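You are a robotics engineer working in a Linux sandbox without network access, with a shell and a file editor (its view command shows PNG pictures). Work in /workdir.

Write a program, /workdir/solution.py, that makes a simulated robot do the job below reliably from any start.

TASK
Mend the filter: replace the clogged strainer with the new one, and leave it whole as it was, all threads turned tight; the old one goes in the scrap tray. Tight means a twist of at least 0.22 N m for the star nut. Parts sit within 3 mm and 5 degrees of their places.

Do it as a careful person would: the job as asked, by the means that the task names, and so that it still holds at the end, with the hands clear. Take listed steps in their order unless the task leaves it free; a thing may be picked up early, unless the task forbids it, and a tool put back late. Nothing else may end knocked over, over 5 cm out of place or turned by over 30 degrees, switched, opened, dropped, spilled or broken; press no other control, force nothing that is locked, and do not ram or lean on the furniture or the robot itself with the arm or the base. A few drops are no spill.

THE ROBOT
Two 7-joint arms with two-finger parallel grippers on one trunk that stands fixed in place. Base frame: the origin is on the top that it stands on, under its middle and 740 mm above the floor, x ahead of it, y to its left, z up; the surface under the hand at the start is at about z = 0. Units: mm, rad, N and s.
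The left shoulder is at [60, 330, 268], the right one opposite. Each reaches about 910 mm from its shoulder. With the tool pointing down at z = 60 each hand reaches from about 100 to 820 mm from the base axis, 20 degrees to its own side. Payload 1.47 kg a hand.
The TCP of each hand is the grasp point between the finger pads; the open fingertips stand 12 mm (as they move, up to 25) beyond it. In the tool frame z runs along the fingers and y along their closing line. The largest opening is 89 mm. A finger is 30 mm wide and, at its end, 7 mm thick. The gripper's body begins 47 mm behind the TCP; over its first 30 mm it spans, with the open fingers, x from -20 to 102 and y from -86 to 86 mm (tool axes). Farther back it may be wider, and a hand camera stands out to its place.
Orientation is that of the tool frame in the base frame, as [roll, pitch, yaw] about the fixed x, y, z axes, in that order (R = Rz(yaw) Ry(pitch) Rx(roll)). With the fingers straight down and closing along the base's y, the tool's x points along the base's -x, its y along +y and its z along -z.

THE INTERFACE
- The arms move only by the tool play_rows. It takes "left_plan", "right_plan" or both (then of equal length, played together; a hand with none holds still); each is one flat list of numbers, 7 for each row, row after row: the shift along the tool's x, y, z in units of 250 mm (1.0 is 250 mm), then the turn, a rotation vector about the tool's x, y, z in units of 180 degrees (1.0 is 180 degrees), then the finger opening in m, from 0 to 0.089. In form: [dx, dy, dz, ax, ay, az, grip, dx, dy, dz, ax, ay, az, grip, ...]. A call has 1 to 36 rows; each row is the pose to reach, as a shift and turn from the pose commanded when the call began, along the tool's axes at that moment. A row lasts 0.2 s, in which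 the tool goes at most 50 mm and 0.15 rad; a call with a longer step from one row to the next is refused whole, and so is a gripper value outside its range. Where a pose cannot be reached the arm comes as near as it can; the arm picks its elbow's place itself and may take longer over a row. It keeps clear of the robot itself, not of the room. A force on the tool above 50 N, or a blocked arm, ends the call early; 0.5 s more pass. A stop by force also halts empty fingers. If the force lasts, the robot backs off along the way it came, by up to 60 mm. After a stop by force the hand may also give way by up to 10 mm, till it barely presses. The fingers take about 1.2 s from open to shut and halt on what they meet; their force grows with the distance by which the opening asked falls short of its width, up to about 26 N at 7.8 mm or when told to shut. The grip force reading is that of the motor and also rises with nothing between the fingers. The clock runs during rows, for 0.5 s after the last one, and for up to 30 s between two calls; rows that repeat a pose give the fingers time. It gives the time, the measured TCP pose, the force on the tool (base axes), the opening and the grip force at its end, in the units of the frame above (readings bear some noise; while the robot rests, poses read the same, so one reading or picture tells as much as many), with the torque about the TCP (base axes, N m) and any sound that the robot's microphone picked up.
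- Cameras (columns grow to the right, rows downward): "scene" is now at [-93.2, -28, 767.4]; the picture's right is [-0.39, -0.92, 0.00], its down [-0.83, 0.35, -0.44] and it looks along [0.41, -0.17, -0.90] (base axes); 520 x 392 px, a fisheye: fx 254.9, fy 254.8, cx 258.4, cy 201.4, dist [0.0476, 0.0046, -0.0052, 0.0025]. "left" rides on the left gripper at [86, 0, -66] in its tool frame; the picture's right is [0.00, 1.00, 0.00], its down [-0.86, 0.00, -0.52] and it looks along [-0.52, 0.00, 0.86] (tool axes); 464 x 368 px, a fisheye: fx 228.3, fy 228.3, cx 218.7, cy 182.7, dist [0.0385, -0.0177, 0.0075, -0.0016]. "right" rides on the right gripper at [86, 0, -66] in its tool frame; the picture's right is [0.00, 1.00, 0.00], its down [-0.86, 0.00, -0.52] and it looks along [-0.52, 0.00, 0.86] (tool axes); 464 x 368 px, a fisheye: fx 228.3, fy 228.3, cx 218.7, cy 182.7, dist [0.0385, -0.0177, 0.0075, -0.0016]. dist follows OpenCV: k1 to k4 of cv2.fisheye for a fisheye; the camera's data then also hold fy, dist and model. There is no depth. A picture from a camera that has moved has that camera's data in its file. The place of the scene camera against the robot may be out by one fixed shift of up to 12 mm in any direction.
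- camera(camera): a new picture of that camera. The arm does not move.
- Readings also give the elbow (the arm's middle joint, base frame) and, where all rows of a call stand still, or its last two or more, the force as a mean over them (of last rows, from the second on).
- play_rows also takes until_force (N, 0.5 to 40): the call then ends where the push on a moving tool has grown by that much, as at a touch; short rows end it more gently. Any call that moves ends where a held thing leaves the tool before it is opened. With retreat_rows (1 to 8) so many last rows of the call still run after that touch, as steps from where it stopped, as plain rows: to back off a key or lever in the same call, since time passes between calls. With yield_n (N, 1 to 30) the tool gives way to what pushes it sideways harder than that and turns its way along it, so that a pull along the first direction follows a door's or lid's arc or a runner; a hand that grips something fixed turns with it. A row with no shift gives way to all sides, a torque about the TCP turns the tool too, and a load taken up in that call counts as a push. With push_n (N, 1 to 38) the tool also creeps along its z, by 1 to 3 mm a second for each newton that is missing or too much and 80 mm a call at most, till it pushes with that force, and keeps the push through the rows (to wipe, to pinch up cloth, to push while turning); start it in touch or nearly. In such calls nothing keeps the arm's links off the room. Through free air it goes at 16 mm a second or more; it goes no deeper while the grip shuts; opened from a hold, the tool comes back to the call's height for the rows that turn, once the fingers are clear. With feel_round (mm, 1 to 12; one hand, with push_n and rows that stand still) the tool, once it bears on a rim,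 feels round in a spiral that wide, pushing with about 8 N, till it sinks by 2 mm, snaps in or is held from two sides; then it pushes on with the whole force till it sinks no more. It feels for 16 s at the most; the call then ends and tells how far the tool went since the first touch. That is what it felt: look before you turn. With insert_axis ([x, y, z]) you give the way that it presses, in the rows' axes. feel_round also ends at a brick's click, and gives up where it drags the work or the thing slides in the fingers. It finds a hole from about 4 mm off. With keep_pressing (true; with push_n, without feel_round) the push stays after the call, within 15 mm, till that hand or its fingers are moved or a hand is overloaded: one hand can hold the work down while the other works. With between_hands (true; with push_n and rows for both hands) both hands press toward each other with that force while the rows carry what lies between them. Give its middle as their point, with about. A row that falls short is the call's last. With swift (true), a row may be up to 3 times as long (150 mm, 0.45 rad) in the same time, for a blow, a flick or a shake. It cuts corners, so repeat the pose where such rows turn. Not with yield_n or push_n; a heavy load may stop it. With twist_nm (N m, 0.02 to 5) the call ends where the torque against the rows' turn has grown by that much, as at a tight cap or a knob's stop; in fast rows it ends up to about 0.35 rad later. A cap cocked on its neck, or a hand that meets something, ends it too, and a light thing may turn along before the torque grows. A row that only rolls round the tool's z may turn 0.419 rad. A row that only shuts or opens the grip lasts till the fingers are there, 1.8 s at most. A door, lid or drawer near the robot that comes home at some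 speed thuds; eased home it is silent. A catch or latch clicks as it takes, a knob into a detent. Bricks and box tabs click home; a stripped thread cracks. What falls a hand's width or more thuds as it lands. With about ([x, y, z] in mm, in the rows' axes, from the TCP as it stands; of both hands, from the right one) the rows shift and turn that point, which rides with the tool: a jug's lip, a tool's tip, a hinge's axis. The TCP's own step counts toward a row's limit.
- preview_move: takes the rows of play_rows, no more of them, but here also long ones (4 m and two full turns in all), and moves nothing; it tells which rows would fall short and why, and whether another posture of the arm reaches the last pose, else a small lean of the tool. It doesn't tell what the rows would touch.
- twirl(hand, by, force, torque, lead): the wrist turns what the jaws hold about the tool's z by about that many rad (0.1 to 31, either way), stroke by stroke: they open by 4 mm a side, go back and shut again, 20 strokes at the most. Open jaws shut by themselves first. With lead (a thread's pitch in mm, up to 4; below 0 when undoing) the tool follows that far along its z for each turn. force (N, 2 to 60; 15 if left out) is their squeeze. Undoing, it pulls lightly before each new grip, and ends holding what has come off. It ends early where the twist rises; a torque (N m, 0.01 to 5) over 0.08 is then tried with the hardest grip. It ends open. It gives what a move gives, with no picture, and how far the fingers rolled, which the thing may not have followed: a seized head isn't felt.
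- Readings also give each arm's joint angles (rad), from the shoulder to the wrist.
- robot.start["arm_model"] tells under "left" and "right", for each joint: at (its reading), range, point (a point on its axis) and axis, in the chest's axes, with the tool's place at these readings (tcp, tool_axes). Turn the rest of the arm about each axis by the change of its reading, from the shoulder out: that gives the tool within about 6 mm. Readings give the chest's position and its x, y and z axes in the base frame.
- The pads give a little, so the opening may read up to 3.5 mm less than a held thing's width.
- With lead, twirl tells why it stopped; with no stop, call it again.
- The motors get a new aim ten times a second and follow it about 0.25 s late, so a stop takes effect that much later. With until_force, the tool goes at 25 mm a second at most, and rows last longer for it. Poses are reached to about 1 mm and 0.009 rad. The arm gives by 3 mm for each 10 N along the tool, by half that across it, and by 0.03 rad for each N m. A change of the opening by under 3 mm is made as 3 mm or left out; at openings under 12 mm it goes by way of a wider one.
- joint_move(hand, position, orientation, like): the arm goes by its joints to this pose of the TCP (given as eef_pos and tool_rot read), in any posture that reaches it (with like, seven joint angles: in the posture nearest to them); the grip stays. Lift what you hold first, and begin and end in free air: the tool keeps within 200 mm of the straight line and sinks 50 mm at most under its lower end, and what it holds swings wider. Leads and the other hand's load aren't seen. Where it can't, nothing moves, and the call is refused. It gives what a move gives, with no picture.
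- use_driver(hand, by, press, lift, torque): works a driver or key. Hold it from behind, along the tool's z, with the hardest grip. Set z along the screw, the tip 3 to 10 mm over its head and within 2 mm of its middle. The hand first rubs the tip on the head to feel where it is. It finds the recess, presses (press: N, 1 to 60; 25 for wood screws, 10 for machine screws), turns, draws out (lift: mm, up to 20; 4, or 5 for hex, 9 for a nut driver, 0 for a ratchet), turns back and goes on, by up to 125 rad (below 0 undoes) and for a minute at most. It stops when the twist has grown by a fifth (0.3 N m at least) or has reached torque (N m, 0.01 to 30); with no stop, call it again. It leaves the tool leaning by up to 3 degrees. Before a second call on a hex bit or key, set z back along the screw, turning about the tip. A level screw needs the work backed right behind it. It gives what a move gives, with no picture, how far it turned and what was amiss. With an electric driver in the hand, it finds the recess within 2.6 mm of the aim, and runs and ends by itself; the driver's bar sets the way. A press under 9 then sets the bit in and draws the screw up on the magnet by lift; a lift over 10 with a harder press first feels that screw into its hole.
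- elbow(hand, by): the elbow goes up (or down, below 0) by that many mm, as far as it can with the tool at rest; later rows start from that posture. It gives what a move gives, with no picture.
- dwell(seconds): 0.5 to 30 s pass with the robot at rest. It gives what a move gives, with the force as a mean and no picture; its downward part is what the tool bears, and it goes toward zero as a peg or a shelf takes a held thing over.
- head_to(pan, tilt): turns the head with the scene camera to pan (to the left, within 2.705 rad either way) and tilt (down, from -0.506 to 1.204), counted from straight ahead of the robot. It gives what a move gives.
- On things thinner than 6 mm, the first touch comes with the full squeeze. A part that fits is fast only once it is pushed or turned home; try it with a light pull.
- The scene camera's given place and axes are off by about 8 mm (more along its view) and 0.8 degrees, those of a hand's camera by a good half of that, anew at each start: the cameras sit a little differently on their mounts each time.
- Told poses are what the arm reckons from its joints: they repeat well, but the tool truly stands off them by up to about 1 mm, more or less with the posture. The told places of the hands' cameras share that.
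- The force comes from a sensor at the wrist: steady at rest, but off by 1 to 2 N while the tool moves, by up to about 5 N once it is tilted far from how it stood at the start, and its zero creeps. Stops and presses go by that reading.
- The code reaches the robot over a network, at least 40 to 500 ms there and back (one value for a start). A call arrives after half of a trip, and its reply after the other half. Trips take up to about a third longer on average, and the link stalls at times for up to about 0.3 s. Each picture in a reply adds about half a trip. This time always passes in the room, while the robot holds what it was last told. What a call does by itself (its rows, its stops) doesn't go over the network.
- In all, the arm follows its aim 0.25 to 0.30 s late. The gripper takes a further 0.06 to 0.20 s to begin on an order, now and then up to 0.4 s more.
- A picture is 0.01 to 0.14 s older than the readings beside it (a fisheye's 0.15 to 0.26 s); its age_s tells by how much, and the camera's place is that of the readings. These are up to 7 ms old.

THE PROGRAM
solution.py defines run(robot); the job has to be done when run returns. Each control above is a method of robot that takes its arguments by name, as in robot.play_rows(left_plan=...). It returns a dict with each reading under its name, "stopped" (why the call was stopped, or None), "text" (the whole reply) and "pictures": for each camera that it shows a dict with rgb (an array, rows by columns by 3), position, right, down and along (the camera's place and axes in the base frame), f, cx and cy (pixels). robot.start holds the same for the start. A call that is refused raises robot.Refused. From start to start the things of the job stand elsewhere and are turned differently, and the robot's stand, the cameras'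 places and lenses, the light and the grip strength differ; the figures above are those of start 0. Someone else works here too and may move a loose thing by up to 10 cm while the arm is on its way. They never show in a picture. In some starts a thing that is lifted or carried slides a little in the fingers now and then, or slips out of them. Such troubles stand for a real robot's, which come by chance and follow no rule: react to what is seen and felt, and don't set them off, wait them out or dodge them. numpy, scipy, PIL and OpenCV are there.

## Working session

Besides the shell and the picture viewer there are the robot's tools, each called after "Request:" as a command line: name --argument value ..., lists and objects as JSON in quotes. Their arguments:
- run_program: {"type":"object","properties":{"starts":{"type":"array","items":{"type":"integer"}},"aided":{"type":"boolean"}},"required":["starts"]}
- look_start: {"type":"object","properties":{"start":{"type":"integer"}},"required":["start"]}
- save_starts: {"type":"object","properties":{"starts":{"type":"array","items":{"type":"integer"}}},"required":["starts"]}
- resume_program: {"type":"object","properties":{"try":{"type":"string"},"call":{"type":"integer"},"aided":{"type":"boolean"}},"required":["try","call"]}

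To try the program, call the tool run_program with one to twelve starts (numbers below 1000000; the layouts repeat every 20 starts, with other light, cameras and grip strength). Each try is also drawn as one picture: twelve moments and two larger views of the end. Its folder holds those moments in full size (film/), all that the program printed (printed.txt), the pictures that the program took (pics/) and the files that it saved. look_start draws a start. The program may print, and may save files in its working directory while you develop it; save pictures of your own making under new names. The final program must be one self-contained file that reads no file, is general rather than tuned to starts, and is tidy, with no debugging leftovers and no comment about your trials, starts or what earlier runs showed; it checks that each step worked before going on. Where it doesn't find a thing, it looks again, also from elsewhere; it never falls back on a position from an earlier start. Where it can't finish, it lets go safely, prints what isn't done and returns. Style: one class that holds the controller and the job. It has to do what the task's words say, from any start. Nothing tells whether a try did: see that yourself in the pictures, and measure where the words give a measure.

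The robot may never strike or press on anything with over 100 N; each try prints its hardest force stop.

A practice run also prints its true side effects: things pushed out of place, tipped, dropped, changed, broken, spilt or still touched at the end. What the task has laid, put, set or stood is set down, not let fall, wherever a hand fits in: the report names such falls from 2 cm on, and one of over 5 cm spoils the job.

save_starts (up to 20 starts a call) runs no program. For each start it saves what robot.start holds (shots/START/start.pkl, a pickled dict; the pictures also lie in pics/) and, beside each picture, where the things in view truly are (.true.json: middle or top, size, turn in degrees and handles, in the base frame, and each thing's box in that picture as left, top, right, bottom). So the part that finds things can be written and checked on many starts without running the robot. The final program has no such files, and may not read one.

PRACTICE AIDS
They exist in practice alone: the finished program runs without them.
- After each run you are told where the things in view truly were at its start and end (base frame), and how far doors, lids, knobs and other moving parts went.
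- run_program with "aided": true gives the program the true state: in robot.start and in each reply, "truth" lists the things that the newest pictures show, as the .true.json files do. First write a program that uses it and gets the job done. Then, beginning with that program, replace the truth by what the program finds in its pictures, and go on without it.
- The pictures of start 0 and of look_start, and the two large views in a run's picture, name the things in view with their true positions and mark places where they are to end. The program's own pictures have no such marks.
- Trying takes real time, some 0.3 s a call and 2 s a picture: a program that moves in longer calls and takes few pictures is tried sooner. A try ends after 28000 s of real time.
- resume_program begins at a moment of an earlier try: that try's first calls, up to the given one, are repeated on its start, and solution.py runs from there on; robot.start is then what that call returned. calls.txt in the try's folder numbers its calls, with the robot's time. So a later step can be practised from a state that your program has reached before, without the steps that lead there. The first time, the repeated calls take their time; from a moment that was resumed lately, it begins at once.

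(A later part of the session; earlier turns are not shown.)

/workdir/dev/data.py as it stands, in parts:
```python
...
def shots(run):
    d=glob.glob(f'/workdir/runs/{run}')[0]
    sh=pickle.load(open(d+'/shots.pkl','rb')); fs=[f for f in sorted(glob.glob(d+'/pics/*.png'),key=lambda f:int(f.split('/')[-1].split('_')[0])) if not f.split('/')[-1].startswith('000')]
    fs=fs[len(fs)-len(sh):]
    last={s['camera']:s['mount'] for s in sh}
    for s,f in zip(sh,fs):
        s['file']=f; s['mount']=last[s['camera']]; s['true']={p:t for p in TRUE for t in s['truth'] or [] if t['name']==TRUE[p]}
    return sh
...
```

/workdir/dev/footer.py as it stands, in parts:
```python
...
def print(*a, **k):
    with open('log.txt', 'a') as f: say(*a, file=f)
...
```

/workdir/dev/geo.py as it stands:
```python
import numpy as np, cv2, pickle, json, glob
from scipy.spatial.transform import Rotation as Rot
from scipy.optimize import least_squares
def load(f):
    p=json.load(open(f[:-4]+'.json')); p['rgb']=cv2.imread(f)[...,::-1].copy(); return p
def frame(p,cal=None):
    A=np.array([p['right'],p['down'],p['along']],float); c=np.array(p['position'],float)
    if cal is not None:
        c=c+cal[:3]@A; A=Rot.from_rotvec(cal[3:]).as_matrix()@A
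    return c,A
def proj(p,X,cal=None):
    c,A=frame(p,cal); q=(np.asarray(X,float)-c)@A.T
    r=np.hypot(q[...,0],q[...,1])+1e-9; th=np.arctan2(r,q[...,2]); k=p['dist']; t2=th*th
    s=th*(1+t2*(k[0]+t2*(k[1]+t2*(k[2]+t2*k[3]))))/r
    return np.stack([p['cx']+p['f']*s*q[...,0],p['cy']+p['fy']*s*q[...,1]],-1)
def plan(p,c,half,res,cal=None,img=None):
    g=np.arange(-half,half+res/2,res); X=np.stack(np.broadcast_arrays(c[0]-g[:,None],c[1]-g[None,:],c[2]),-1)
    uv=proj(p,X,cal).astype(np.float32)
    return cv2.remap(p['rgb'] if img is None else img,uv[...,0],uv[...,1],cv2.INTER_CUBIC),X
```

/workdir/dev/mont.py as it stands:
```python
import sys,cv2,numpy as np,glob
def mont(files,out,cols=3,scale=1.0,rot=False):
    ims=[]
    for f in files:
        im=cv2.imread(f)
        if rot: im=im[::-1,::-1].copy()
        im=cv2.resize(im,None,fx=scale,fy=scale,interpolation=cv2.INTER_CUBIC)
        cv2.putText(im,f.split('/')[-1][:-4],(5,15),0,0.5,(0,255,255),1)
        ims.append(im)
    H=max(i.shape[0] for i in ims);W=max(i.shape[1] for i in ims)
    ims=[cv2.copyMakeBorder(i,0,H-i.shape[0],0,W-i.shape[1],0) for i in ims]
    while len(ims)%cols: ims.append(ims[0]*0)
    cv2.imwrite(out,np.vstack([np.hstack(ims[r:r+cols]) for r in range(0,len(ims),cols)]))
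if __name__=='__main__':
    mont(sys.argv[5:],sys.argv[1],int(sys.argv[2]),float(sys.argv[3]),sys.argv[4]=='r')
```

Request:
run_program --starts '[0,1,2,3]' --aided true

```text
start 0: the program ran to its end; ended at 588 s after 370 calls; force stops 0; side effects: none; picture: runs/017_start0/film.png
truly, at the start (base frame, mm): strainer middle [101.0, 130.0, 36.0], turned -90.0 degrees; filter dome middle [240.0, 50.0, 85.0], turned -90.0 degrees; star nut middle [240.0, 50.0, 139.0], turned -90.0 degrees; clogged strainer middle [240.0, 50.0, 76.0], turned -90.0 degrees; scrap top [270.0, -310.0, 4.0], turned -90.0 degrees; leaflet middle [512.0, 32.0, 133.0], turned -89.0 degrees; scrap tray middle [270.0, -310.0, 18.0], turned -90.0 degrees
truly, at the end (base frame, mm): strainer middle [240.0, 50.0, 76.0], turned -90.0 degrees; filter dome middle [241.0, 50.0, 85.0], turned -90.0 degrees; star nut middle [240.0, 50.0, 139.0], turned 156.0 degrees; clogged strainer middle [269.0, -303.0, 40.0], turned -106.0 degrees; scrap top [270.0, -310.0, 4.0], turned -90.0 degrees; scrap tray middle [270.0, -310.0, 18.0], turned -90.0 degrees; parts tub middle [550.0, 500.0, 35.0], turned -3.0 degrees

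start 1: the program ran to its end; ended at 654 s after 383 calls; force stops 0; side effects: none; picture: runs/017_start1/film.png
truly, at the start (base frame, mm): strainer middle [233.0, 225.0, 36.0], turned 27.0 degrees; filter dome middle [290.0, 100.0, 85.0], turned -90.0 degrees; star nut middle [290.0, 100.0, 139.0], turned -90.0 degrees; clogged strainer middle [290.0, 100.0, 76.0], turned -90.0 degrees; scrap top [320.0, -260.0, 4.0], turned -90.0 degrees; leaflet middle [485.0, 185.0, 133.0], turned -94.0 degrees; scrap tray middle [320.0, -260.0, 18.0], turned -90.0 degrees
truly, at the end (base frame, mm): strainer middle [290.0, 99.0, 76.0], turned 26.0 degrees; filter dome middle [289.0, 100.0, 85.0], turned -91.0 degrees; star nut middle [290.0, 100.0, 139.0], turned 153.0 degrees; clogged strainer middle [328.0, -251.0, 40.0], turned -96.0 degrees; scrap top [320.0, -260.0, 4.0], turned -90.0 degrees; scrap tray middle [320.0, -260.0, 18.0], turned -90.0 degrees; leaflet middle [485.0, 185.0, 133.0], turned -94.0 degrees; parts tub middle [600.0, 550.0, 35.0], turned -3.0 degrees

start 2: the program ran to its end; ended at 1026 s after 563 calls; force stops 0; side effects: none; picture: runs/017_start2/film.png
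truly, at the start (base frame, mm): strainer middle [292.0, 219.0, 36.0], turned -58.0 degrees; filter dome middle [290.0, 100.0, 85.0], turned -90.0 degrees; star nut middle [290.0, 100.0, 139.0], turned -90.0 degrees; clogged strainer middle [290.0, 100.0, 76.0], turned -90.0 degrees; scrap top [320.0, -260.0, 4.0], turned -90.0 degrees; leaflet middle [548.0, 149.0, 133.0], turned -96.0 degrees; scrap tray middle [320.0, -260.0, 18.0], turned -90.0 degrees
truly, at the end (base frame, mm): strainer middle [290.0, 100.0, 76.0], turned -57.0 degrees; filter dome middle [300.0, -70.0, 45.0], turned 44.0 degrees; star nut middle [50.0, -69.0, 9.0], turned 129.0 degrees; clogged strainer middle [325.0, -256.0, 40.0], turned -103.0 degrees; scrap top [320.0, -260.0, 4.0], turned -90.0 degrees; scrap tray middle [320.0, -260.0, 18.0], turned -90.0 degrees; leaflet middle [548.0, 149.0, 133.0], turned -96.0 degrees; parts tub middle [600.0, 550.0, 35.0], turned -3.0 degrees
f.pick(part, preferred)
    ~~~~~~~~~^^^^^^^^^^^^^^^^^
  File "solution.py", line 660, in pick
    raise RuntimeError(f'no hand can get at the {shape.name}')
RuntimeError: no hand can get at the dome

start 3: the program ran to its end; ended at 223 s after 199 calls; force stops 0; side effects: none; picture: runs/017_start3/film.png
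truly, at the start (base frame, mm): strainer middle [228.0, 285.0, 36.0], turned -179.0 degrees; filter dome middle [290.0, 200.0, 85.0], turned -90.0 degrees; star nut middle [290.0, 200.0, 139.0], turned -90.0 degrees; clogged strainer middle [290.0, 200.0, 76.0], turned -90.0 degrees; scrap top [320.0, -160.0, 4.0], turned -90.0 degrees; leaflet middle [490.0, 242.0, 133.0], turned -81.0 degrees; scrap tray middle [320.0, -160.0, 18.0], turned -90.0 degrees
truly, at the end (base frame, mm): strainer middle [228.0, 285.0, 36.0], turned -179.0 degrees; filter dome middle [290.0, 200.0, 85.0], turned -90.0 degrees; star nut middle [290.0, 200.0, 139.0], turned -90.0 degrees; clogged strainer middle [290.0, 200.0, 76.0], turned -90.0 degrees; scrap top [320.0, -160.0, 4.0], turned -90.0 degrees; leaflet middle [491.0, 242.0, 133.0], turned -81.0 degrees; scrap tray middle [320.0, -160.0, 18.0], turned -90.0 degrees
ile "solution.py", line 128, in play
    raise InterruptedError(f"the {hand} hand was stopped: {self.readings['stopped'] or 'out of reach'}")
InterruptedError: the left hand was stopped: out of reach
```

```bash
cd /workdir; cut -c1-190 runs/017_start0/log.txt | grep -v "stopped in row" | tail -n +9
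```

```text
#77 t=94   hold nut [-0.5  -0.3   8.39] [0.23 0.49] mid [240.96  49.38 139.  ] true (240 50 139 t0 y-90) gap 40.0 24.9 F [-0.62  4.64  1.34] [(0.81, 0.99), (0.8, 0.99)]
#77 t=94     bias [ 1.   -0.04 -0.94 -0.05  0.67  0.01]
#78 t=98     regrip [239.7  49.6 157.3   4.   -0.    0. ] [ 1.25  4.27 -2.38] [-0.17, -0.19, -0.03] (240 50 140 t0 y139)
#80 t=107     regrip [240.1  50.  157.9   4.   -0.   -0. ] [-0.23  3.26 -4.13] [-0.2, -0.21, -0.01] (240 50 141 t0 y8)
#82 t=116     regrip [239.9  50.  158.7   4.   -0.   -0. ] [ 1.34 -2.19 -7.43] [-0.12, -0.07, -0.04] (240 50 141 t0 y-122)
#84 t=125     regrip [240.6  50.3 159.5   4.   -0.    0. ] [ 5.04 -1.84 -7.21] [-0.07, -0.14, -0.03] (240 50 142 t0 y107)
#86 t=134     regrip [240.1  50.2 160.5   4.    0.    0. ] [ 0.43 -0.98 -4.89] [-0.05, -0.09, 0.04] (240 50 143 t0 y-24)
#88 t=142     regrip [240.4   50.4  161.5    4.01  -0.    -0.  ] [ 3.21 -1.13 -4.43] [-0.04, -0.14, -0.03] (240 50 144 t0 y-154)
#90 t=151     regrip [240.2   50.3  162.3    4.01  -0.     0.  ] [ 3.81 -3.72 -6.7 ] [-0.12, -0.11, -0.04] (240 50 145 t0 y75)
#92 t=160     regrip [240.6  50.1 163.    4.   -0.   -0. ] [ 2.9  -2.35 -5.87] [-0.05, -0.11, -0.02] (240 50 145 t0 y-55)
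#94 t=169     regrip [240.3   50.4  163.7    4.01  -0.    -0.  ] [ 3.48 -1.1  -5.01] [-0.06, -0.18, -0.04] (240 50 146 t0 y174)
#97 t=179   unscrewed (239 50 156 t0 y44)
#99 t=180   choose left [319.54 -89.7   26.39   0.    -0.     0.  ]
#103 t=190   held nut [ 0.48 -0.17  6.96] [-1.09  0.36] mid [318.74 -89.62  35.34] true (320 -89 34 t0 y175) gap 39.5 25.6 F [-0.59  0.16 -0.53] [(0.87, 1.0)]
#110 t=198   watch nut l [321.55 -90.09   9.02] 0.0 bench true (321 -89 9 t0 y174) moved 2.2 [(0.89, 0.96)]
#110 t=198 TRANSFER dome bench left
#111 t=198   choose left [240.78  49.37 122.     0.     0.     0.  ]
#115 t=203   watch dome l [240.32  49.08  84.97] 0.0 filter true (240 50 85 t0 y-90) moved 0.5 [(0.66, 0.89)]
#118 t=207   watch dome l [241.5  49.3  84.9] 0.1 filter true (240 50 85 t0 y-90) moved 1.2 [(0.59, 0.87)]
#121 t=211   watch dome l [241.27  49.42  84.85] 0.1 filter true (240 50 85 t0 y-90) moved 0.2 [(0.66, 0.82)]
#125 t=216   hold dome [-0.56 -0.66 -7.84] [ 0.05 -0.16] mid [241.35  48.91  84.74] true (240 49 85 t0 y-90) gap 56.0 25.5 F [-0.47  0.06  0.17] [(0.61, 0.75), (0.71, 0.77)]
#125 t=216     bias [ 0.95 -0.11 -0.99  0.22 -1.29  0.  ]
#127 t=222   choose left [319.44 190.66  82.16   0.    -0.     0.  ]
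#131 t=227   held dome [ 1.26 -1.02 -9.44] [ 0.86 -0.23] mid [318.65 189.18  71.44] true (319 190 70 t0 y-90) gap 56.0 25.7 F [-0.44  0.17 -1.55] [(0.81, 0.75)]
#138 t=236   watch dome l [321.2  189.65  44.94] 0.1 bench true (320 190 45 t0 y-90) moved 1.6 [(0.76, 0.86)]
#138 t=236 TRANSFER old tray right
#140 t=238   choose right [240.78  49.37 112.     0.     0.     0.  ]
#143 t=243   watch old r [240.09  50.14  75.96] 0.0 filter true (240 50 76 t0 y-90) moved 1.0 [(0.83, 0.77)]
#146 t=248   watch old r [240.35  50.27  75.88] 0.0 filter true (240 50 76 t0 y-90) moved 0.3 [(0.82, 1.0)]
#149 t=251   watch old r [240.4   50.74  75.85] 0.0 filter true (240 50 76 t0 y-90) moved 0.5 [(0.89, 1.08)]
#153 t=256   hold old [-1.35 -0.4  -1.07] [-0.11 -0.2 ] mid [241.08  50.23  75.98] true (240 50 76 t0 y-90) gap 38.0 25.2 F [0.07 0.14 0.44] [(0.75, 1.09), (0.75, 1.07)]
#153 t=256     bias [ 0.02 -0.13  0.17 -0.09 -0.39  0.  ]
#155 t=262   choose right [ 269.81 -303.25   74.92   -0.28    0.      0.  ]
#159 t=267   held old [-1.32 -0.02 -0.97] [-0.12 -0.16] mid [ 270.31 -303.61   99.97] true (268 -303 100 t0 y-106) gap 38.0 25.4 F [0.15 0.18 0.  ] [(0.9, 1.17)]
#166 t=276   watch old r [ 270.61 -303.73   39.98] 0.0 tray true (269 -303 40 t0 y-106) moved 0.9 [(0.83, 0.87)]
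#166 t=276 TRANSFER new filter left
#168 t=278   choose left [106. 127.  72.   0.   0.   0.]
#171 t=282   watch new l [101.61 129.02  35.97] 0.0 bench true (101 130 36 t0 y-90) moved 4.8 [(0.8, 1.0)]
#174 t=287   watch new l [101.77 129.16  35.89] 0.1 bench true (101 130 36 t0 y-90) moved 0.2 [(0.82, 1.0)]
#177 t=291   watch new l [102.18 129.29  35.83] 0.1 bench true (101 130 36 t0 y-90) moved 0.4 [(0.87, 1.0)]
#181 t=295   hold new [-0.51 -0.24 -1.07] [-0.23  0.22] mid [102.31 129.71  35.77] true (101 130 36 t0 y-90) gap 38.0 25.3 F [-0.37  0.18  0.51] [(0.83, 0.98), (0.82, 0.98)]
#181 t=295     bias [ 0.02  0.09 -0.07  0.24  0.04 -0.  ]
#183 t=297   choose left [240.27  49.62 219.93   0.     0.     0.  ]
#187 t=301   held new [-0.52 -0.46 -0.58] [-0.53  0.14] mid [240.43  49.1  189.68] true (239 50 190 t0 y-90) gap 38.0 25.0 F [-0.21  0.28  0.08] [(0.81, 0.93)]
#192 t=313   held new [-1.45 -0.38  0.28] [-0.6  -0.01] mid [241.74  49.37  74.64] true (239 50 76 t0 y-90) gap 38.0 25.0 F [-0.08  0.21  0.5 ] [(0.69, 0.83)]
#196 t=317   watch new l [240.37  49.29  75.94] 0.0 filter true (240 50 76 t0 y-90) moved 1.4 [(0.78, 0.92)]
#196 t=317 TRANSFER dome filter left
#197 t=317   choose left [321.25 189.63  81.94   0.     0.     0.  ]
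#202 t=323   watch dome l [321.07 189.26  44.9 ] 0.1 bench true (320 190 45 t0 y-90) moved 0.4 [(0.73, 0.91)]
#205 t=327   watch dome l [321.4  189.21  44.78] 0.2 bench true (320 190 45 t0 y-90) moved 0.4 [(0.76, 0.86)]
#208 t=331   watch dome l [321.49 189.4   44.72] 0.2 bench true (320 190 45 t0 y-90) moved 0.3 [(0.79, 0.86)]
#212 t=336   hold dome [-0.16 -0.59 -7.58] [-0.31 -0.  ] mid [321.61 188.67  44.68] true (320 189 45 t0 y-90) gap 56.0 25.6 F [-0.09  0.06  0.06] [(0.77, 0.75), (0.78, 0.77)]
#212 t=336     bias [ 0.88 -0.18 -0.84  0.31 -0.79 -0.  ]
#214 t=337   choose left [241.25  49.98 231.42   0.     0.01   0.  ]
#218 t=342   held dome [-0.17 -0.46 -7.86] [-0.15  0.35] mid [242.06  49.71 200.56] true (241 51 201 t0 y-90) gap 56.0 25.7 F [-0.07  0.08 -1.35] [(0.8, 0.74)]
#223 t=356   held dome [-0.22 -0.79 -7.35] [-0.99  0.36] mid [240.96  49.06  84.96] true (240 50 86 t0 y-90) gap 56.0 25.8 F [-0.25 -0.15 -0.74] [(0.71, 0.77)]
#227 t=360   watch dome l [241.83  49.55  84.92] 0.0 filter true (241 50 85 t0 y-90) moved 0.3 [(0.63, 0.91)]
#227 t=360 TRANSFER nut filter left
#228 t=360   choose left [321.55 -90.09  27.02   0.     0.     0.  ]
#233 t=366   watch nut l [321.13 -90.27   9.02] 0.0 bench true (321 -89 9 t0 y174) moved 0.5 [(0.89, 0.98)]
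#236 t=371   watch nut l [321.54 -90.     9.03] 0.0 bench true (321 -89 9 t0 y174) moved 0.5 [(0.91, 0.96)]
#239 t=374   watch nut l [321.49 -90.22   9.05] 0.0 bench true (321 -89 9 t0 y174) moved 0.2 [(0.94, 1.0)]
#243 t=379   hold nut [-0.19 -0.78  9.25] [0.01 0.09] mid [321.39 -90.96   9.05] true (321 -90 9 t0 y174) gap 39.5 25.8 F [-0.44  0.12  0.21] [(0.92, 1.0), (0.88, 1.0)]
#243 t=379     bias [ 0.98 -0.02 -0.99  0.07  1.03  0.  ]
#245 t=381   choose left [240.56  49.86 176.25   0.    -0.     0.  ]
#249 t=386   held nut [-0.19 -0.62  9.19] [-0.64  0.08] mid [241.29  49.49 162.71] true (240 50 163 t0 y174) gap 39.5 25.8 F [-0.36  0.04  0.31] [(0.83, 1.0)]
#254 t=392   held nut [ 0.79 -0.48  7.86] [-2.72  0.17] mid [239.33  49.22 148.14] true (240 50 147 t0 y174) gap 39.5 25.5 F [-0.49  0.21  0.55] [(0.81, 1.0)]
#258 t=396   watch nut l [240.38  48.98 147.  ] 0.0 filter true (240 50 147 t0 y174) moved 0.7 [(0.88, 0.92)]
#258 t=396 TIGHTEN
#260 t=401     regrip [240.9  49.3 165.4  -0.   -0.   -0. ] [-0.3 -0.3  0.2] [0.07, -0.05, -0.01] (240 50 147 t0 y174)
#262 t=409     regrip [240.    49.9  164.2   -0.01  -0.    -0.  ] [-4.4  4.6  2.4] [-0.04, -0.05, 0.03] (240 50 146 t0 y-56)
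#264 t=417     regrip [240.4  49.7 163.9   0.    0.    0. ] [-2.7  4.1  3.4] [0.06, -0.05, 0.03] (240 50 145 t0 y75)
#266 t=426     regrip [239.9  49.7 162.7  -0.   -0.    0. ] [-3.9  3.1  2.4] [0.02, -0.08, 0.03] (240 50 144 t0 y-154)
#268 t=434     regrip [240.7  49.8 162.    0.    0.    0. ] [1.1 4.  1.1] [0.04, -0.09, 0.02] (240 50 143 t0 y-24)
#270 t=442     regrip [240.2  49.9 160.8   0.   -0.    0. ] [-0.4  0.5  0.5] [-0.02, -0.07, 0.01] (240 50 143 t0 y107)
#272 t=451     regrip [240.    49.7  161.    -0.01  -0.     0.  ] [-4.1  1.4  4.4] [0.01, -0.05, 0.02] (240 50 142 t0 y-123)
#274 t=459     regrip [240.2  49.9 159.6  -0.   -0.    0. ] [ 0.6 -1.   0.2] [0.07, -0.01, -0.05] (240 50 141 t0 y8)
#276 t=467     regrip [239.5   49.8  159.1   -0.01  -0.    -0.  ] [-3.9  1.1  4.2] [-0.03, -0.04, 0.01] (240 50 140 t0 y138)
#278 t=476     regrip [240.    49.8  158.1   -0.01  -0.     0.  ] [-0.8  0.8  4.2] [0.25, -0.06, 0.01] (240 50 139 t0 y-91)
#281 t=484     regrip [239.7   49.9  157.7    2.92  -0.    -0.  ] [-1.3  2.2  2.2] [-0.16, -0.11, 0.01] (240 50 139 t0 y-149)
#292 t=502   twist -0.023 yaw 1.118 (240 50 139 t0 y168) 23.1
#301 t=512   twist -0.014 yaw 1.069 (240 50 139 t0 y166) 22.9
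#310 t=522   twist 0.104 yaw 1.023 (240 50 139 t0 y164) 23.1
#319 t=531   twist 0.151 yaw 0.974 (240 50 139 t0 y162) 23.3
#328 t=541   twist 0.166 yaw 0.924 (240 50 139 t0 y160) 23.1
#337 t=551   twist 0.264 yaw 0.877 (240 50 139 t0 y158) 24.0
#346 t=560   twist 0.251 yaw 0.829 (240 50 139 t0 y157) 24.7
#355 t=570   twist 0.235 yaw 0.775 (240 50 139 t0 y157) 25.2
#364 t=580   twist 0.184 yaw 0.721 (240 50 139 t0 y156) 25.5
torque 0.18375
#369 t=584   watch nut l [240.47  49.07 139.25] 0.5 filter true (240 50 139 t0 y156) moved 7.8 [(0.47, 0.86), (0.94, 0.96)]
#370 t=588 END {'nut': '(240 50 139 t0 y156)', 'dome': '(241 50 85 t0 y-90)', 'new': '(240 50 76 t0 y-90)', 'old': '(269 -303 40 t0 y-106)'}
```

```bash
cd /workdir; grep -E "twist|TIGHTEN|torque|END" runs/017_start1/log.txt | cut -c1-120; grep -B2 TIGHTEN runs/017_start1/log.txt | head -1 | cut -c1-150; echo; cut -c1-110 runs/012_start0/printed.txt | head -24;  cut -c1-110 runs/013_start0/printed.txt | head -26; echo; cut -c1-200 runs/017_start3/log.txt | grep -v "^ \+[~^]\|^    [a-z]" | head -24
```

```text
#281 t=462 TIGHTEN
   #303 t=550.5 stopped: stopped in row 6 (left hand): the torque grew by the amount asked; the commanded pose is now th
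   #306 t=556.9 stopped: stopped in row 3 (left hand): the torque grew by the amount asked; the commanded pose is now th
#315 t=568   twist 0.029 yaw 1.660 (290 100 139 t0 y168) 28.1
#324 t=579   twist 0.178 yaw 1.611 (290 100 139 t0 y166) 27.6
#333 t=591   twist 0.022 yaw 1.557 (290 100 139 t0 y164) 27.9
#342 t=601   twist 0.100 yaw 1.510 (290 100 139 t0 y162) 28.1
#351 t=612   twist 0.089 yaw 1.463 (290 100 139 t0 y160) 27.9
#360 t=624   twist 0.220 yaw 1.413 (290 100 139 t0 y157) 27.8
#369 t=634   twist 0.265 yaw 1.367 (290 100 139 t0 y155) 27.4
#378 t=645   twist 0.318 yaw 1.322 (290 100 139 t0 y153) 27.5
torque 0.3175
#383 t=654 END {'nut': '(290 100 139 t0 y153)', 'dome': '(289 100 85 t0 y-91)', 'new': '(290 99 76 t0 y26)', 'old': '(32
#277 t=457   held nut [0.96 0.33 8.35] [0.23 0.03] mid [290.4   99.82 146.86] true (290 100 147 t0 y174) gap 39.6 26.8 F [2.79 0.56 0.09] [(0.72, 1.0)

[78.0] -0.51 [-0.03, -0.02, -0.02, -0.01, -0.01, -0.02, 0.0, -0.03] -0.018
[75.0] -0.562 [0.02, 0.01, 0.01, 0.0, 0.01, -0.05, -0.02, 0.0] -0.002
[72.0] -0.612 [0.0, 0.01, 0.01, 0.01, 0.02, 0.02, 0.02, 0.02] 0.014
[69.0] -0.665 [0.02, 0.0, 0.01, 0.01, 0.01, 0.01, 0.01, 0.0] 0.009
[66.0] -0.716 [0.01, -0.01, -0.02, -0.02, -0.01, -0.01, -0.01, -0.01] -0.01
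[62.0] -0.771 [0.07, -0.11, -0.08, 0.05, 0.07, 0.08, 0.08, 0.02] 0.022
[59.0] -0.822 [0.12, 0.15, 0.15, -0.12, -0.12, 0.15, 0.16, 0.12] 0.076
[56.0] -0.874 [-0.06, -0.24, 0.16, 0.27, -0.22, 0.27, -0.25, 0.02] -0.006
[53.0] -0.923 [0.17, -0.19, 0.25, 0.19, -0.13, 0.19, 0.28, 0.09] 0.106
[50.0] -0.979 [0.27, -0.19, -0.2, 0.13, -0.11, -0.22, -0.23, 0.3] -0.031
[47.0] -1.028 [0.56, 0.4, 0.4, 0.39, -0.07, -0.2, -0.22, -0.07] 0.149
[45.0] -1.077 [0.37, -0.02, -0.09, 0.16, -0.09, -0.14, 0.4, 0.19] 0.098
[42.0] -1.127 [0.72, 0.62, -0.03, -0.09, 0.46, -0.1, -0.15, 0.47] 0.237
[40.0] -1.18 [0.51, 0.6, 0.2, -0.05, 0.45, 0.08, 0.43, -0.02] 0.275
[39.0] -1.232 [0.63, 0.34, 0.52, 0.03, 0.34, 0.41, 0.18, -0.01] 0.305
from [91.0]
0.1 [62.0] [-0.44, 0.33, -0.03] stopped in row 14 (left hand): the torque grew by the amount asked; the comman
0.1 [61.0] [0.23, -0.17, -0.13] stopped in row 2 (left hand): the torque grew by the amount asked; the command
from [118.0]
0.2 [58.0] [0.41, -0.51, 0.03] stopped in row 28 (left hand): the torque grew by the amount asked; the command
0.2 [57.0] [-0.19, 0.31, -0.25] stopped in row 3 (left hand): the torque grew by the amount asked; the command
from [115.0]
0.3 [55.0] [0.33, -0.47, -0.04] stopped in row 27 (left hand): the torque grew by the amount asked; the comman
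0.3 [54.0] [0.11, -0.1, -0.26] stopped in row 3 (left hand): the torque grew by the amount asked; the commande
[-90.0] -3.14 [-0.09, 0.05, -0.06, -0.05, 0.03, -0.11] -0.038
[-87.0] -3.096 [0.02, -0.04, -0.04, -0.05, -0.04, 0.0] -0.025
[-85.0] -3.053 [-0.04, -0.03, 0.0, -0.01, 0.0, 0.0] -0.013
[-82.0] -3.007 [-0.02, -0.02, -0.01, 0.0, -0.01, -0.01] -0.012
[-80.0] -2.965 [-0.04, -0.03, -0.03, -0.03, -0.03, -0.03] -0.032
[-77.0] -2.918 [-0.02, -0.02, -0.01, -0.02, -0.02, -0.02] -0.018
[-75.0] -2.871 [-0.04, 0.0, -0.01, 0.0, -0.01, 0.0] -0.01
[-72.0] -2.829 [-0.04, -0.03, -0.03, -0.03, -0.03, -0.03] -0.032
[-69.0] -2.782 [-0.03, -0.02, -0.01, -0.01, -0.01, -0.01] -0.015
[-67.0] -2.738 [-0.02, 0.0, -0.02, -0.01, 0.0, -0.02] -0.012
[-65.0] -2.697 [-0.03, -0.02, -0.02, -0.03, -0.02, -0.02] -0.023
[-62.0] -2.648 [-0.03, -0.01, 0.0, 0.0, 0.0, -0.01] -0.008
[-59.0] -2.604 [-0.03, -0.01, -0.01, -0.01, -0.01, -0.01] -0.013
[-60.0] -2.618 [0.02, 0.0, 0.0, -0.01] 0.002
[-63.0] -2.674 [0.02, 0.02, 0.02, 0.01] 0.017
[-67.0] -2.735 [0.03, 0.01, 0.0, 0.0] 0.01
[-71.0] -2.8 [0.02, 0.01, 0.01, 0.01] 0.012
[-74.0] -2.857 [0.04, 0.01, 0.02, 0.01] 0.02
[-77.0] -2.913 [0.03, 0.02, 0.02, 0.01] 0.02
[-80.0] -2.972 [0.03, 0.02, 0.02, 0.01] 0.02
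[-84.0] -3.033 [0.03, 0.01, 0.02, 0.02] 0.02
[-88.0] -3.1 [0.06, 0.01, -0.04, -0.01] 0.005
[-91.0] 3.131 [-0.07, 0.05, 0.09, -0.08] -0.003
[-94.0] 3.068 [-0.02, -0.03, -0.05, 0.04] -0.015
[-97.0] 3.012 [0.33, 0.27, 0.01, -0.07] 0.135

      preview left hand would fall short: row 4, 5 (row 4: joint 2, 7 at its end (1 is at the shoulder); short by 0.0 mm and 0.314 rad; another 
      preview left hand would fall short: row 4, 5, 6, 7, 8, 9 (row 4: the arm would meet the robot's body; short by 0.0 mm and 0.192 rad; anoth
      preview left hand would fall short: row 4, 5, 6, 7, 8, 9 (row 4: the arm would meet the robot's body; short by 0.0 mm and 0.192 rad; anoth
#30 t=32 calibrate left from [356. 356. 148.] 0 mount [0. 0. 0. 0. 0. 0.] axis [356. 356.] [(0.22, 0.33), (0.24, 0.29), (0.13, 0.28), (0.22, 0.33)]
      preview left hand would fall short: row 3 (row 3: the arm would meet the robot's body; short by 37.0 mm and 0.0 rad; another posture of th
      preview left hand would fall short: row 2 (row 2: the arm would meet the robot's body; short by 62.0 mm and 0.0 rad; another posture of th
      preview left hand would fall short: row 4, 5 (row 4: the arm would meet the robot's body; short by 17.0 mm and 0.401 rad; another posture 
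      preview left hand would fall short: row 5, 6, 7, 8, 9 (row 5: the arm would meet the robot's body; short by 4.0 mm and 0.209 rad; another 
      preview left hand would fall short: row 5, 6, 7, 8, 9 (row 5: the arm would meet the robot's body; short by 7.0 mm and 0.349 rad; another 
#47 t=48 calibrate left from [296. 220. 148.] 0 mount [0. 0. 0. 0. 0. 0.] axis [296. 220.] [(0.82, 0.91), (0.73, 0.87)]
      preview left hand would fall short: row 2, 3, 4, 5 (row 2: joint 7 at its end (1 is at the shoulder); short by 1.0 mm and 0.175 rad; anoth
      preview left hand would fall short: row 2, 3, 4, 5, 6, 7, 8, 9 (row 2: joint 7 at its end (1 is at the shoulder); short by 0.0 mm and 0.05
      preview left hand would fall short: row 2, 3, 4, 5, 6, 7, 8, 9 (row 2: joint 7 at its end (1 is at the shoulder); short by 0.0 mm and 0.05
#74 t=78 calibrate left from [456. 104. 148.] 0 mount [0. 0. 0. 0. 0. 0.] axis [456. 104.] [(0.4, 0.23), (0.34, 0.18), (0.33, 0.21), (0.38, 0.22)]
      preview left hand would fall short: row 4, 5 (row 4: joint 2, 7 at its end (1 is at the shoulder); short by 0.0 mm and 0.332 rad; another 
      preview left hand would fall short: row 4, 5, 6, 7, 8, 9 (row 4: the arm would meet the robot's body; short by 0.0 mm and 0.227 rad; anoth
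      preview left hand would fall short: row 4, 5, 6, 7, 8, 9 (row 4: the arm would meet the robot's body; short by 0.0 mm and 0.227 rad; anoth
#105 t=118 calibrate left from [364. 352. 148.] 0 mount [0. 0. 0. 0. 0. 0.] axis [364. 352.] [(0.23, 0.32), (0.21, 0.28), (0.2, 0.28), (0.21, 0.31)]
      preview left hand would fall short: row 3 (row 3: the arm would meet the robot's body; short by 35.0 mm and 0.0 rad; another posture of th
      preview left hand would fall short: row 2 (row 2: the arm would meet the robot's body; short by 13.0 mm and 0.017 rad; another posture of 
      preview left hand would fall short: row 4, 5 (row 4: the arm would meet the robot's body; short by 17.0 mm and 0.401 rad; another posture 
      preview left hand would fall short: row 5, 6, 7, 8, 9 (row 5: the arm would meet the robot's body; short by 5.0 mm and 0.279 rad; another 
      preview left hand would fall short: row 5, 6, 7, 8, 9 (row 5: the arm would meet the robot's body; short by 5.0 mm and 0.279 rad; another 
#122 t=135 calibrate left from [300. 208. 148.] 0 mount [0. 0. 0. 0. 0. 0.] axis [300. 208.] [(0.83, 0.91), (0.71, 0.93)]
```

```bash
cd /workdir; cut -c1-200 runs/017_start2/log.txt | grep -v "regrip\|as much\|force on the too \|bias\|preview" | sed -n '8,200p' | awk 'NR<14 || NR>34' | cut -c1-185 | head -60
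```

```text
#73 t=104   watch nut l [289.6  100.87 139.09] 0.0 filter true (290 100 139 t0 y-90) moved 0.2 [(0.8, 0.98)]
#77 t=110   hold nut [-0.08  0.57  8.83] [ 0.29 -0.04] mid [289.74 100.97 139.07] true (290 100 139 t0 y-90) gap 40.0 27.5 F [ 0.14 -0.22  0.66] [(0.8, 0.98), (0.82, 0.98)]
#97 t=201   unscrewed (290 100 156 t1 y39)
#99 t=203   choose left [159.49   9.75  26.83  -1.05  -0.01   0.  ]
#104 t=216   held nut [-0.06 -0.37 16.48] [ 1.64 -0.04] mid [158.47   9.58  26.53] true (159 9 27 t1 y108) gap 38.8 25.9 F [0.16 0.36 0.02] [(0.42, 0.01), (0.54, 0.01)]
#111 t=227   watch nut l None None true (160 9 9 t0 y107) moved inf [(0.52, 0.05), (0.0, 0.0), (0.28, 0.3)]
#116 t=235   watch nut l [158.7    9.58   9.  ] 0.0 bench true (160 9 9 t0 y107) moved inf [(0.13, 0.09), (0.52, 0.58)]
#116 t=235 TRANSFER dome bench left
#117 t=235   choose left [288.51 100.76 122.     0.     0.     0.  ]
#120 t=240   watch dome l [288.62 100.79  84.96] 0.0 filter true (290 100 85 t0 y-90) moved 0.1 [(0.64, 0.9)]
#123 t=245   watch dome l [289.62 101.02  84.86] 0.1 filter true (290 100 85 t0 y-90) moved 1.1 [(0.62, 0.82)]
#126 t=250   watch dome l [289.4  101.02  85.01] 0.1 filter true (290 100 85 t0 y-90) moved 0.3 [(0.56, 0.76)]
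#130 t=256   hold dome [ 0.44  0.54 -7.58] [ 0.1  -0.28] mid [289.17 101.42  85.08] true (290 100 85 t0 y-90) gap 56.0 27.7 F [0.2  0.35 0.37] [(0.54, 0.75), (0.73, 0.75)]
   #196 t=372.1 stopped: stopped in row 22 (left hand): the force on the to | 
#198 t=373   held new [-0.61  0.54  0.66] [-0.36 -0.23] mid [289.66 100.84  75.75] true (289 99 76 t1 y-58) gap 38.0 27.3 F [0.05 0.71 0.2 ] [(0.73, 0.86)]
#202 t=379   watch new l [289.3  101.06  75.97] 0.0 filter true (290 100 76 t0 y-57) moved 0.4 [(0.75, 0.92)]
#202 t=379 TRANSFER dome filter left
#203 t=379   choose left [241.06 -69.36  82.03   0.     0.     0.  ]
#208 t=386   watch dome l [241.72 -69.48  45.07] 0.1 bench true (243 -71 45 t0 y-90) moved 0.7 [(0.77, 0.98)]
#211 t=391   watch dome l [242.51 -69.87  45.02] 0.1 bench true (243 -71 45 t0 y-90) moved 0.9 [(0.66, 0.97)]
#214 t=396   watch dome l [243.57 -69.76  45.13] 0.0 bench true (243 -71 45 t0 y-90) moved 1.0 [(0.62, 0.93)]
#218 t=402   hold dome [-0.38  0.42 -8.37] [ 0.4  -0.12] mid [243.67 -69.25  45.26] true (243 -70 45 t0 y-90) gap 56.0 27.8 F [0.1  0.22 0.17] [(0.65, 0.79), (0.63, 0.78)]
#220 t=404   choose left [288.97 100.56 230.64   0.    -0.01   0.  ]
   #222 t=408.9 stopped: stopped in row 4 (left hand): the held thing left the tool; the commanded pose is now the measured one | heard: thud
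Trying again: the dome slipped out of the fingers.
#222 t=409 RECOVER {'nut': '(50 -69 9 t0 y129)', 'dome': '(114 53 45 t179 y8)', 'new': '(290 100 76 t0 y-57)', 'old': '(325 -256 40 t0 y-103)'}
#225 t=415    then {'nut': '(50 -69 9 t0 y129)', 'dome': '(115 54 45 t180 y11)', 'new': '(290 100 76 t0 y-57)', 'old': '(325 -256 40 t0 y-103)'}
#229 t=418   watch dome l None None true (115 54 45 t180 y11) moved inf [(0.43, 0.14), (0.33, 0.82)]
#233 t=424   watch dome l None None true (115 54 45 t180 y11) moved inf [(0.39, 0.17), (0.36, 0.82)]
#238 t=436   watch dome r [114.85  54.79  44.99] 0.0 bench true (115 54 45 t180 y11) moved inf [(0.38, 0.28), (0.75, 0.89)]
#240 t=442   choose left [114.85  54.79  81.99  -0.52   0.     0.  ]
#243 t=447   watch dome l [114.35  56.08  45.09] 0.0 bench true (115 54 45 t180 y11) moved 1.4 [(0.53, 0.57)]
#246 t=453   watch dome l None None true (115 54 45 t180 y11) moved inf [(0.46, 0.52), (0.39, 0.7), (0.37, 0.82)]
#252 t=465   watch dome r [284.66  99.42  95.18] 3.4 None true (115 54 45 t180 y11) moved inf [(0.52, 0.77)]
#254 t=470   choose left [287.17 100.42 132.1   -0.52   0.     0.  ]
#257 t=475   watch dome l None None true (115 54 45 t180 y11) moved inf [(0.32, 0.01), (0.36, 0.11), (0.4, 0.84)]
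#262 t=482   watch dome l None None true (115 54 45 t180 y11) moved inf [(0.48, 0.16), (0.25, 0.79)]
#266 t=487   watch dome l None None true (115 54 45 t180 y11) moved inf [(0.4, 0.16), (0.37, 0.82)]
#271 t=499   watch dome r [114.72  54.73  44.98] 0.0 bench true (115 54 45 t180 y11) moved inf [(0.43, 0.06), (0.76, 0.89)]
#273 t=505   choose left [114.71  54.73  81.98  -0.52   0.     0.  ]
#276 t=510   watch dome l [114.61  55.62  45.04] 0.0 bench true (115 54 45 t180 y11) moved 0.9 [(0.53, 0.57)]
#279 t=516   watch dome l [114.64  55.74  45.18] 0.0 bench true (115 54 45 t180 y11) moved 0.2 [(0.51, 0.52)]
#282 t=521   watch dome l [114.12  55.75  45.45] 0.1 bench true (115 54 45 t180 y11) moved 0.6 [(0.52, 0.52)]
#286 t=526   hold dome [-0.59  0.09 -7.84] [-0.11 -0.04] mid [113.87  55.51  45.64] true (115 54 45 t180 y11) gap 54.8 27.5 F [0.06 0.36 0.59] [(0.51, 0.43), (0.42, 0.45), (0.29, 0.67)]
#288 t=530   choose left [288.83 100.88 231.16   0.     0.     0.  ]
#292 t=536   held dome [-0.59  0.09 -7.84] [-0.11 -0.04] mid [289.7  100.69 199.84] true (292 100 199 t180 y41) gap 54.8 27.2 F [-0.37  0.15 -1.4 ] [(0.46, 0.7), (0.36, 0.77)]
   #294 t=541.1 stopped: stopped in row 11 (left hand): the force on the to | 
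#297 t=544   held dome [-0.59  0.09 -7.84] [-0.11 -0.04] mid [289.29 100.76 158.04] true (291 100 157 t180 y41) gap 54.8 27.7 F [-0.63  0.26  0.34] [(0.42, 0.7), (0.35, 0.82)]
#300 t=550   held dome [-0.59  0.09 -7.84] [-0.11 -0.04] mid [288.79 101.46 199.74] true (291 101 199 t180 y41) gap 54.8 27.0 F [-0.45  0.21 -1.4 ] [(0.43, 0.7), (0.35, 0.8)]
   #302 t=555.5 stopped: stopped in row 11 (left hand): the force on the to | 
#305 t=558   held dome [-0.59  0.09 -7.84] [-0.11 -0.04] mid [289.39 100.96 158.04] true (291 100 157 t180 y41) gap 54.8 27.4 F [-0.46  0.36  0.39] [(0.45, 0.72), (0.37, 0.77)]
#308 t=564   held dome [-0.59  0.09 -7.84] [-0.11 -0.04] mid [289.29 101.36 199.54] true (291 101 199 t179 y41) gap 54.8 26.7 F [-0.24  0.12 -1.36] [(0.39, 0.7), (0.38, 0.8)]
   #311 t=574.4 stopped: stopped in row 22 (left hand): the force on the to | 
#313 t=576   held dome [-0.59  0.09 -7.84] [-0.11 -0.04] mid [291.19 101.06 158.54] true (292 100 158 t178 y41) gap 54.8 27.0 F [-0.33  0.19  0.54] [(0.39, 0.7), (0.38, 0.84)]
#316 t=582   held dome [-0.59  0.09 -7.84] [-0.11 -0.04] mid [290.49 101.16 199.64] true (292 100 199 t177 y41) gap 54.8 27.5 F [-0.19  0.2  -1.46] [(0.45, 0.7), (0.39, 0.75)]
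   #318 t=587.7 stopped: stopped in row 11 (left hand): the force on the to | 
#321 t=590   held dome [-0.59  0.09 -7.84] [-0.11 -0.04] mid [289.59 101.46 158.14] true (291 101 157 t179 y42) gap 54.8 27.0 F [-0.3   0.29  0.4 ] [(0.39, 0.7), (0.4, 0.83)]
#324 t=596   held dome [-0.59  0.09 -7.84] [-0.11 -0.04] mid [289.01 101.86 199.54] true (291 101 199 t179 y42) gap 54.8 27.1 F [-0.28  0.26 -1.55] [(0.43, 0.7), (0.34, 0.81)]
   #326 t=602.6 stopped: stopped in row 11 (left hand): the force on the to | 
#329 t=605   held dome [-0.59  0.09 -7.84] [-0.11 -0.04] mid [288.69 101.   157.84] true (290 100 157 t180 y42) gap 54.8 27.2 F [-0.14  0.26  0.54] [(0.45, 0.7), (0.37, 0.76)]
```

```bash
cd /workdir; python3 - <<'E'
import pickle,numpy as np,sys
sys.path.insert(0,'dev')
st=pickle.load(open('shots/3/start.pkl','rb'))
for h in ('left','right'):
    a=st['arm_model'][h]; print(h, {k:v for k,v in a.items() if k!='joints'} if isinstance(a,dict) else '')
    for j in (a['joints'] if isinstance(a,dict) and 'joints' in a else a): print('  ',j)
from data import *
sh=shots('017_start2'); d={s['n']:s['file'] for s in sh}; print(sorted(d))
import mont
f3=[s['file'] for s in shots('017_start3') if s['camera']=='scene']
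mont.mont([f3[0],d[104],d[238],d[243],d[249 if 249 in d else 246],d[286]],'my/m1.png',3,1,False)
E
```

```text
left {'at': [-0.84788, -0.6442, 0.31154, 2.06996, 0.18658, 1.68965, 2.56773], 'range': [[-3.05433, 3.05433], [-2.02458, 2.05949], [-3.05433, 3.05433], [-0.05236, 3.15905], [-3.05433, 3.05433], [-1.65806, 3.10669], [-3.05433, 3.05433]], 'point': [[60.0, 330.0, 0.0], [60.0, 330.0, 0.0], [-56.4, 198.0, 234.3], [-17.9, 217.4, 264.3], [267.9, 384.8, 380.7], [267.9, 384.8, 380.7], [331.8, 426.1, 283.8]], 'axis': [[0.0, 0.0, -1.0], [-0.7498, 0.6616, 0.0], [0.3974, 0.4504, -0.7995], [-0.5516, 0.8135, 0.1841], [-0.8341, -0.5386, -0.1191], [-0.5424, 0.8401, -0.0001], [-0.0005, -0.0002, 1.0]], 'slides': [False, False, False, False, False, False, False], 'tcp': [331.9, 426.1, 134.0], 'tool_axes': [[-1.0, 0.0005, -0.0005], [0.0005, 1.0, 0.0002], [0.0005, 0.0002, -1.0]]}
   at
   range
   point
   axis
   slides
   tcp
   tool_axes
right {'at': [0.78871, 0.07592, 0.07051, 1.63956, -0.00698, 1.4275, -2.28307], 'range': [[-3.05433, 3.05433], [-2.02458, 2.05949], [-3.05433, 3.05433], [-0.05236, 3.15905], [-3.05433, 3.05433], [-1.65806, 3.10669], [-3.05433, 3.05433]], 'point': [[60.0, -330.0, 0.0], [60.0, -330.0, 0.0], [75.7, -314.2, 292.2], [109.8, -274.6, 288.2], [338.6, -9.6, 315.6], [338.6, -9.6, 315.6], [388.3, 47.8, 218.5]], 'axis': [[0.0, 0.0, 1.0], [-0.7095, 0.7047, 0.0], [0.0535, 0.0538, 0.9971], [-0.7572, 0.6532, 0.0053], [0.6458, 0.7498, -0.1439], [-0.7578, 0.6525, -0.0015], [0.0004, -0.0019, -1.0]], 'slides': [False, False, False, False, False, False, False], 'tcp': [388.3, 47.5, 68.7], 'tool_axes': [[-1.0, -0.0014, -0.0004], [-0.0014, 1.0, -0.0019], [0.0004, -0.0019, -1.0]]}
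   at
   range
   point
   axis
   slides
   tcp
   tool_axes
[5, 9, 13, 17, 21, 25, 29, 33, 38, 42, 46, 50, 54, 58, 62, 67, 70, 73, 77, 104, 111, 116, 120, 123, 126, 130, 136, 143, 149, 152, 155, 159, 165, 172, 177, 180, 183, 187, 193, 198, 202, 208, 211, 214, 218, 229, 233, 238, 243, 246, 252, 257, 262, 266, 271, 276, 279, 282, 286, 292, 297, 300, 305, 308, 313, 316, 321, 324, 329, 332, 337, 340, 345, 348, 353, 356, 361, 364, 369, 372, 377, 380, 385, 388, 393, 396, 401, 407, 414, 420, 425, 431, 438, 442, 447, 451, 456, 463, 467, 472, 476, 481, 488, 492, 497, 501, 506, 513, 517, 522, 526, 531, 538, 542, 547, 551, 556, 563]
```

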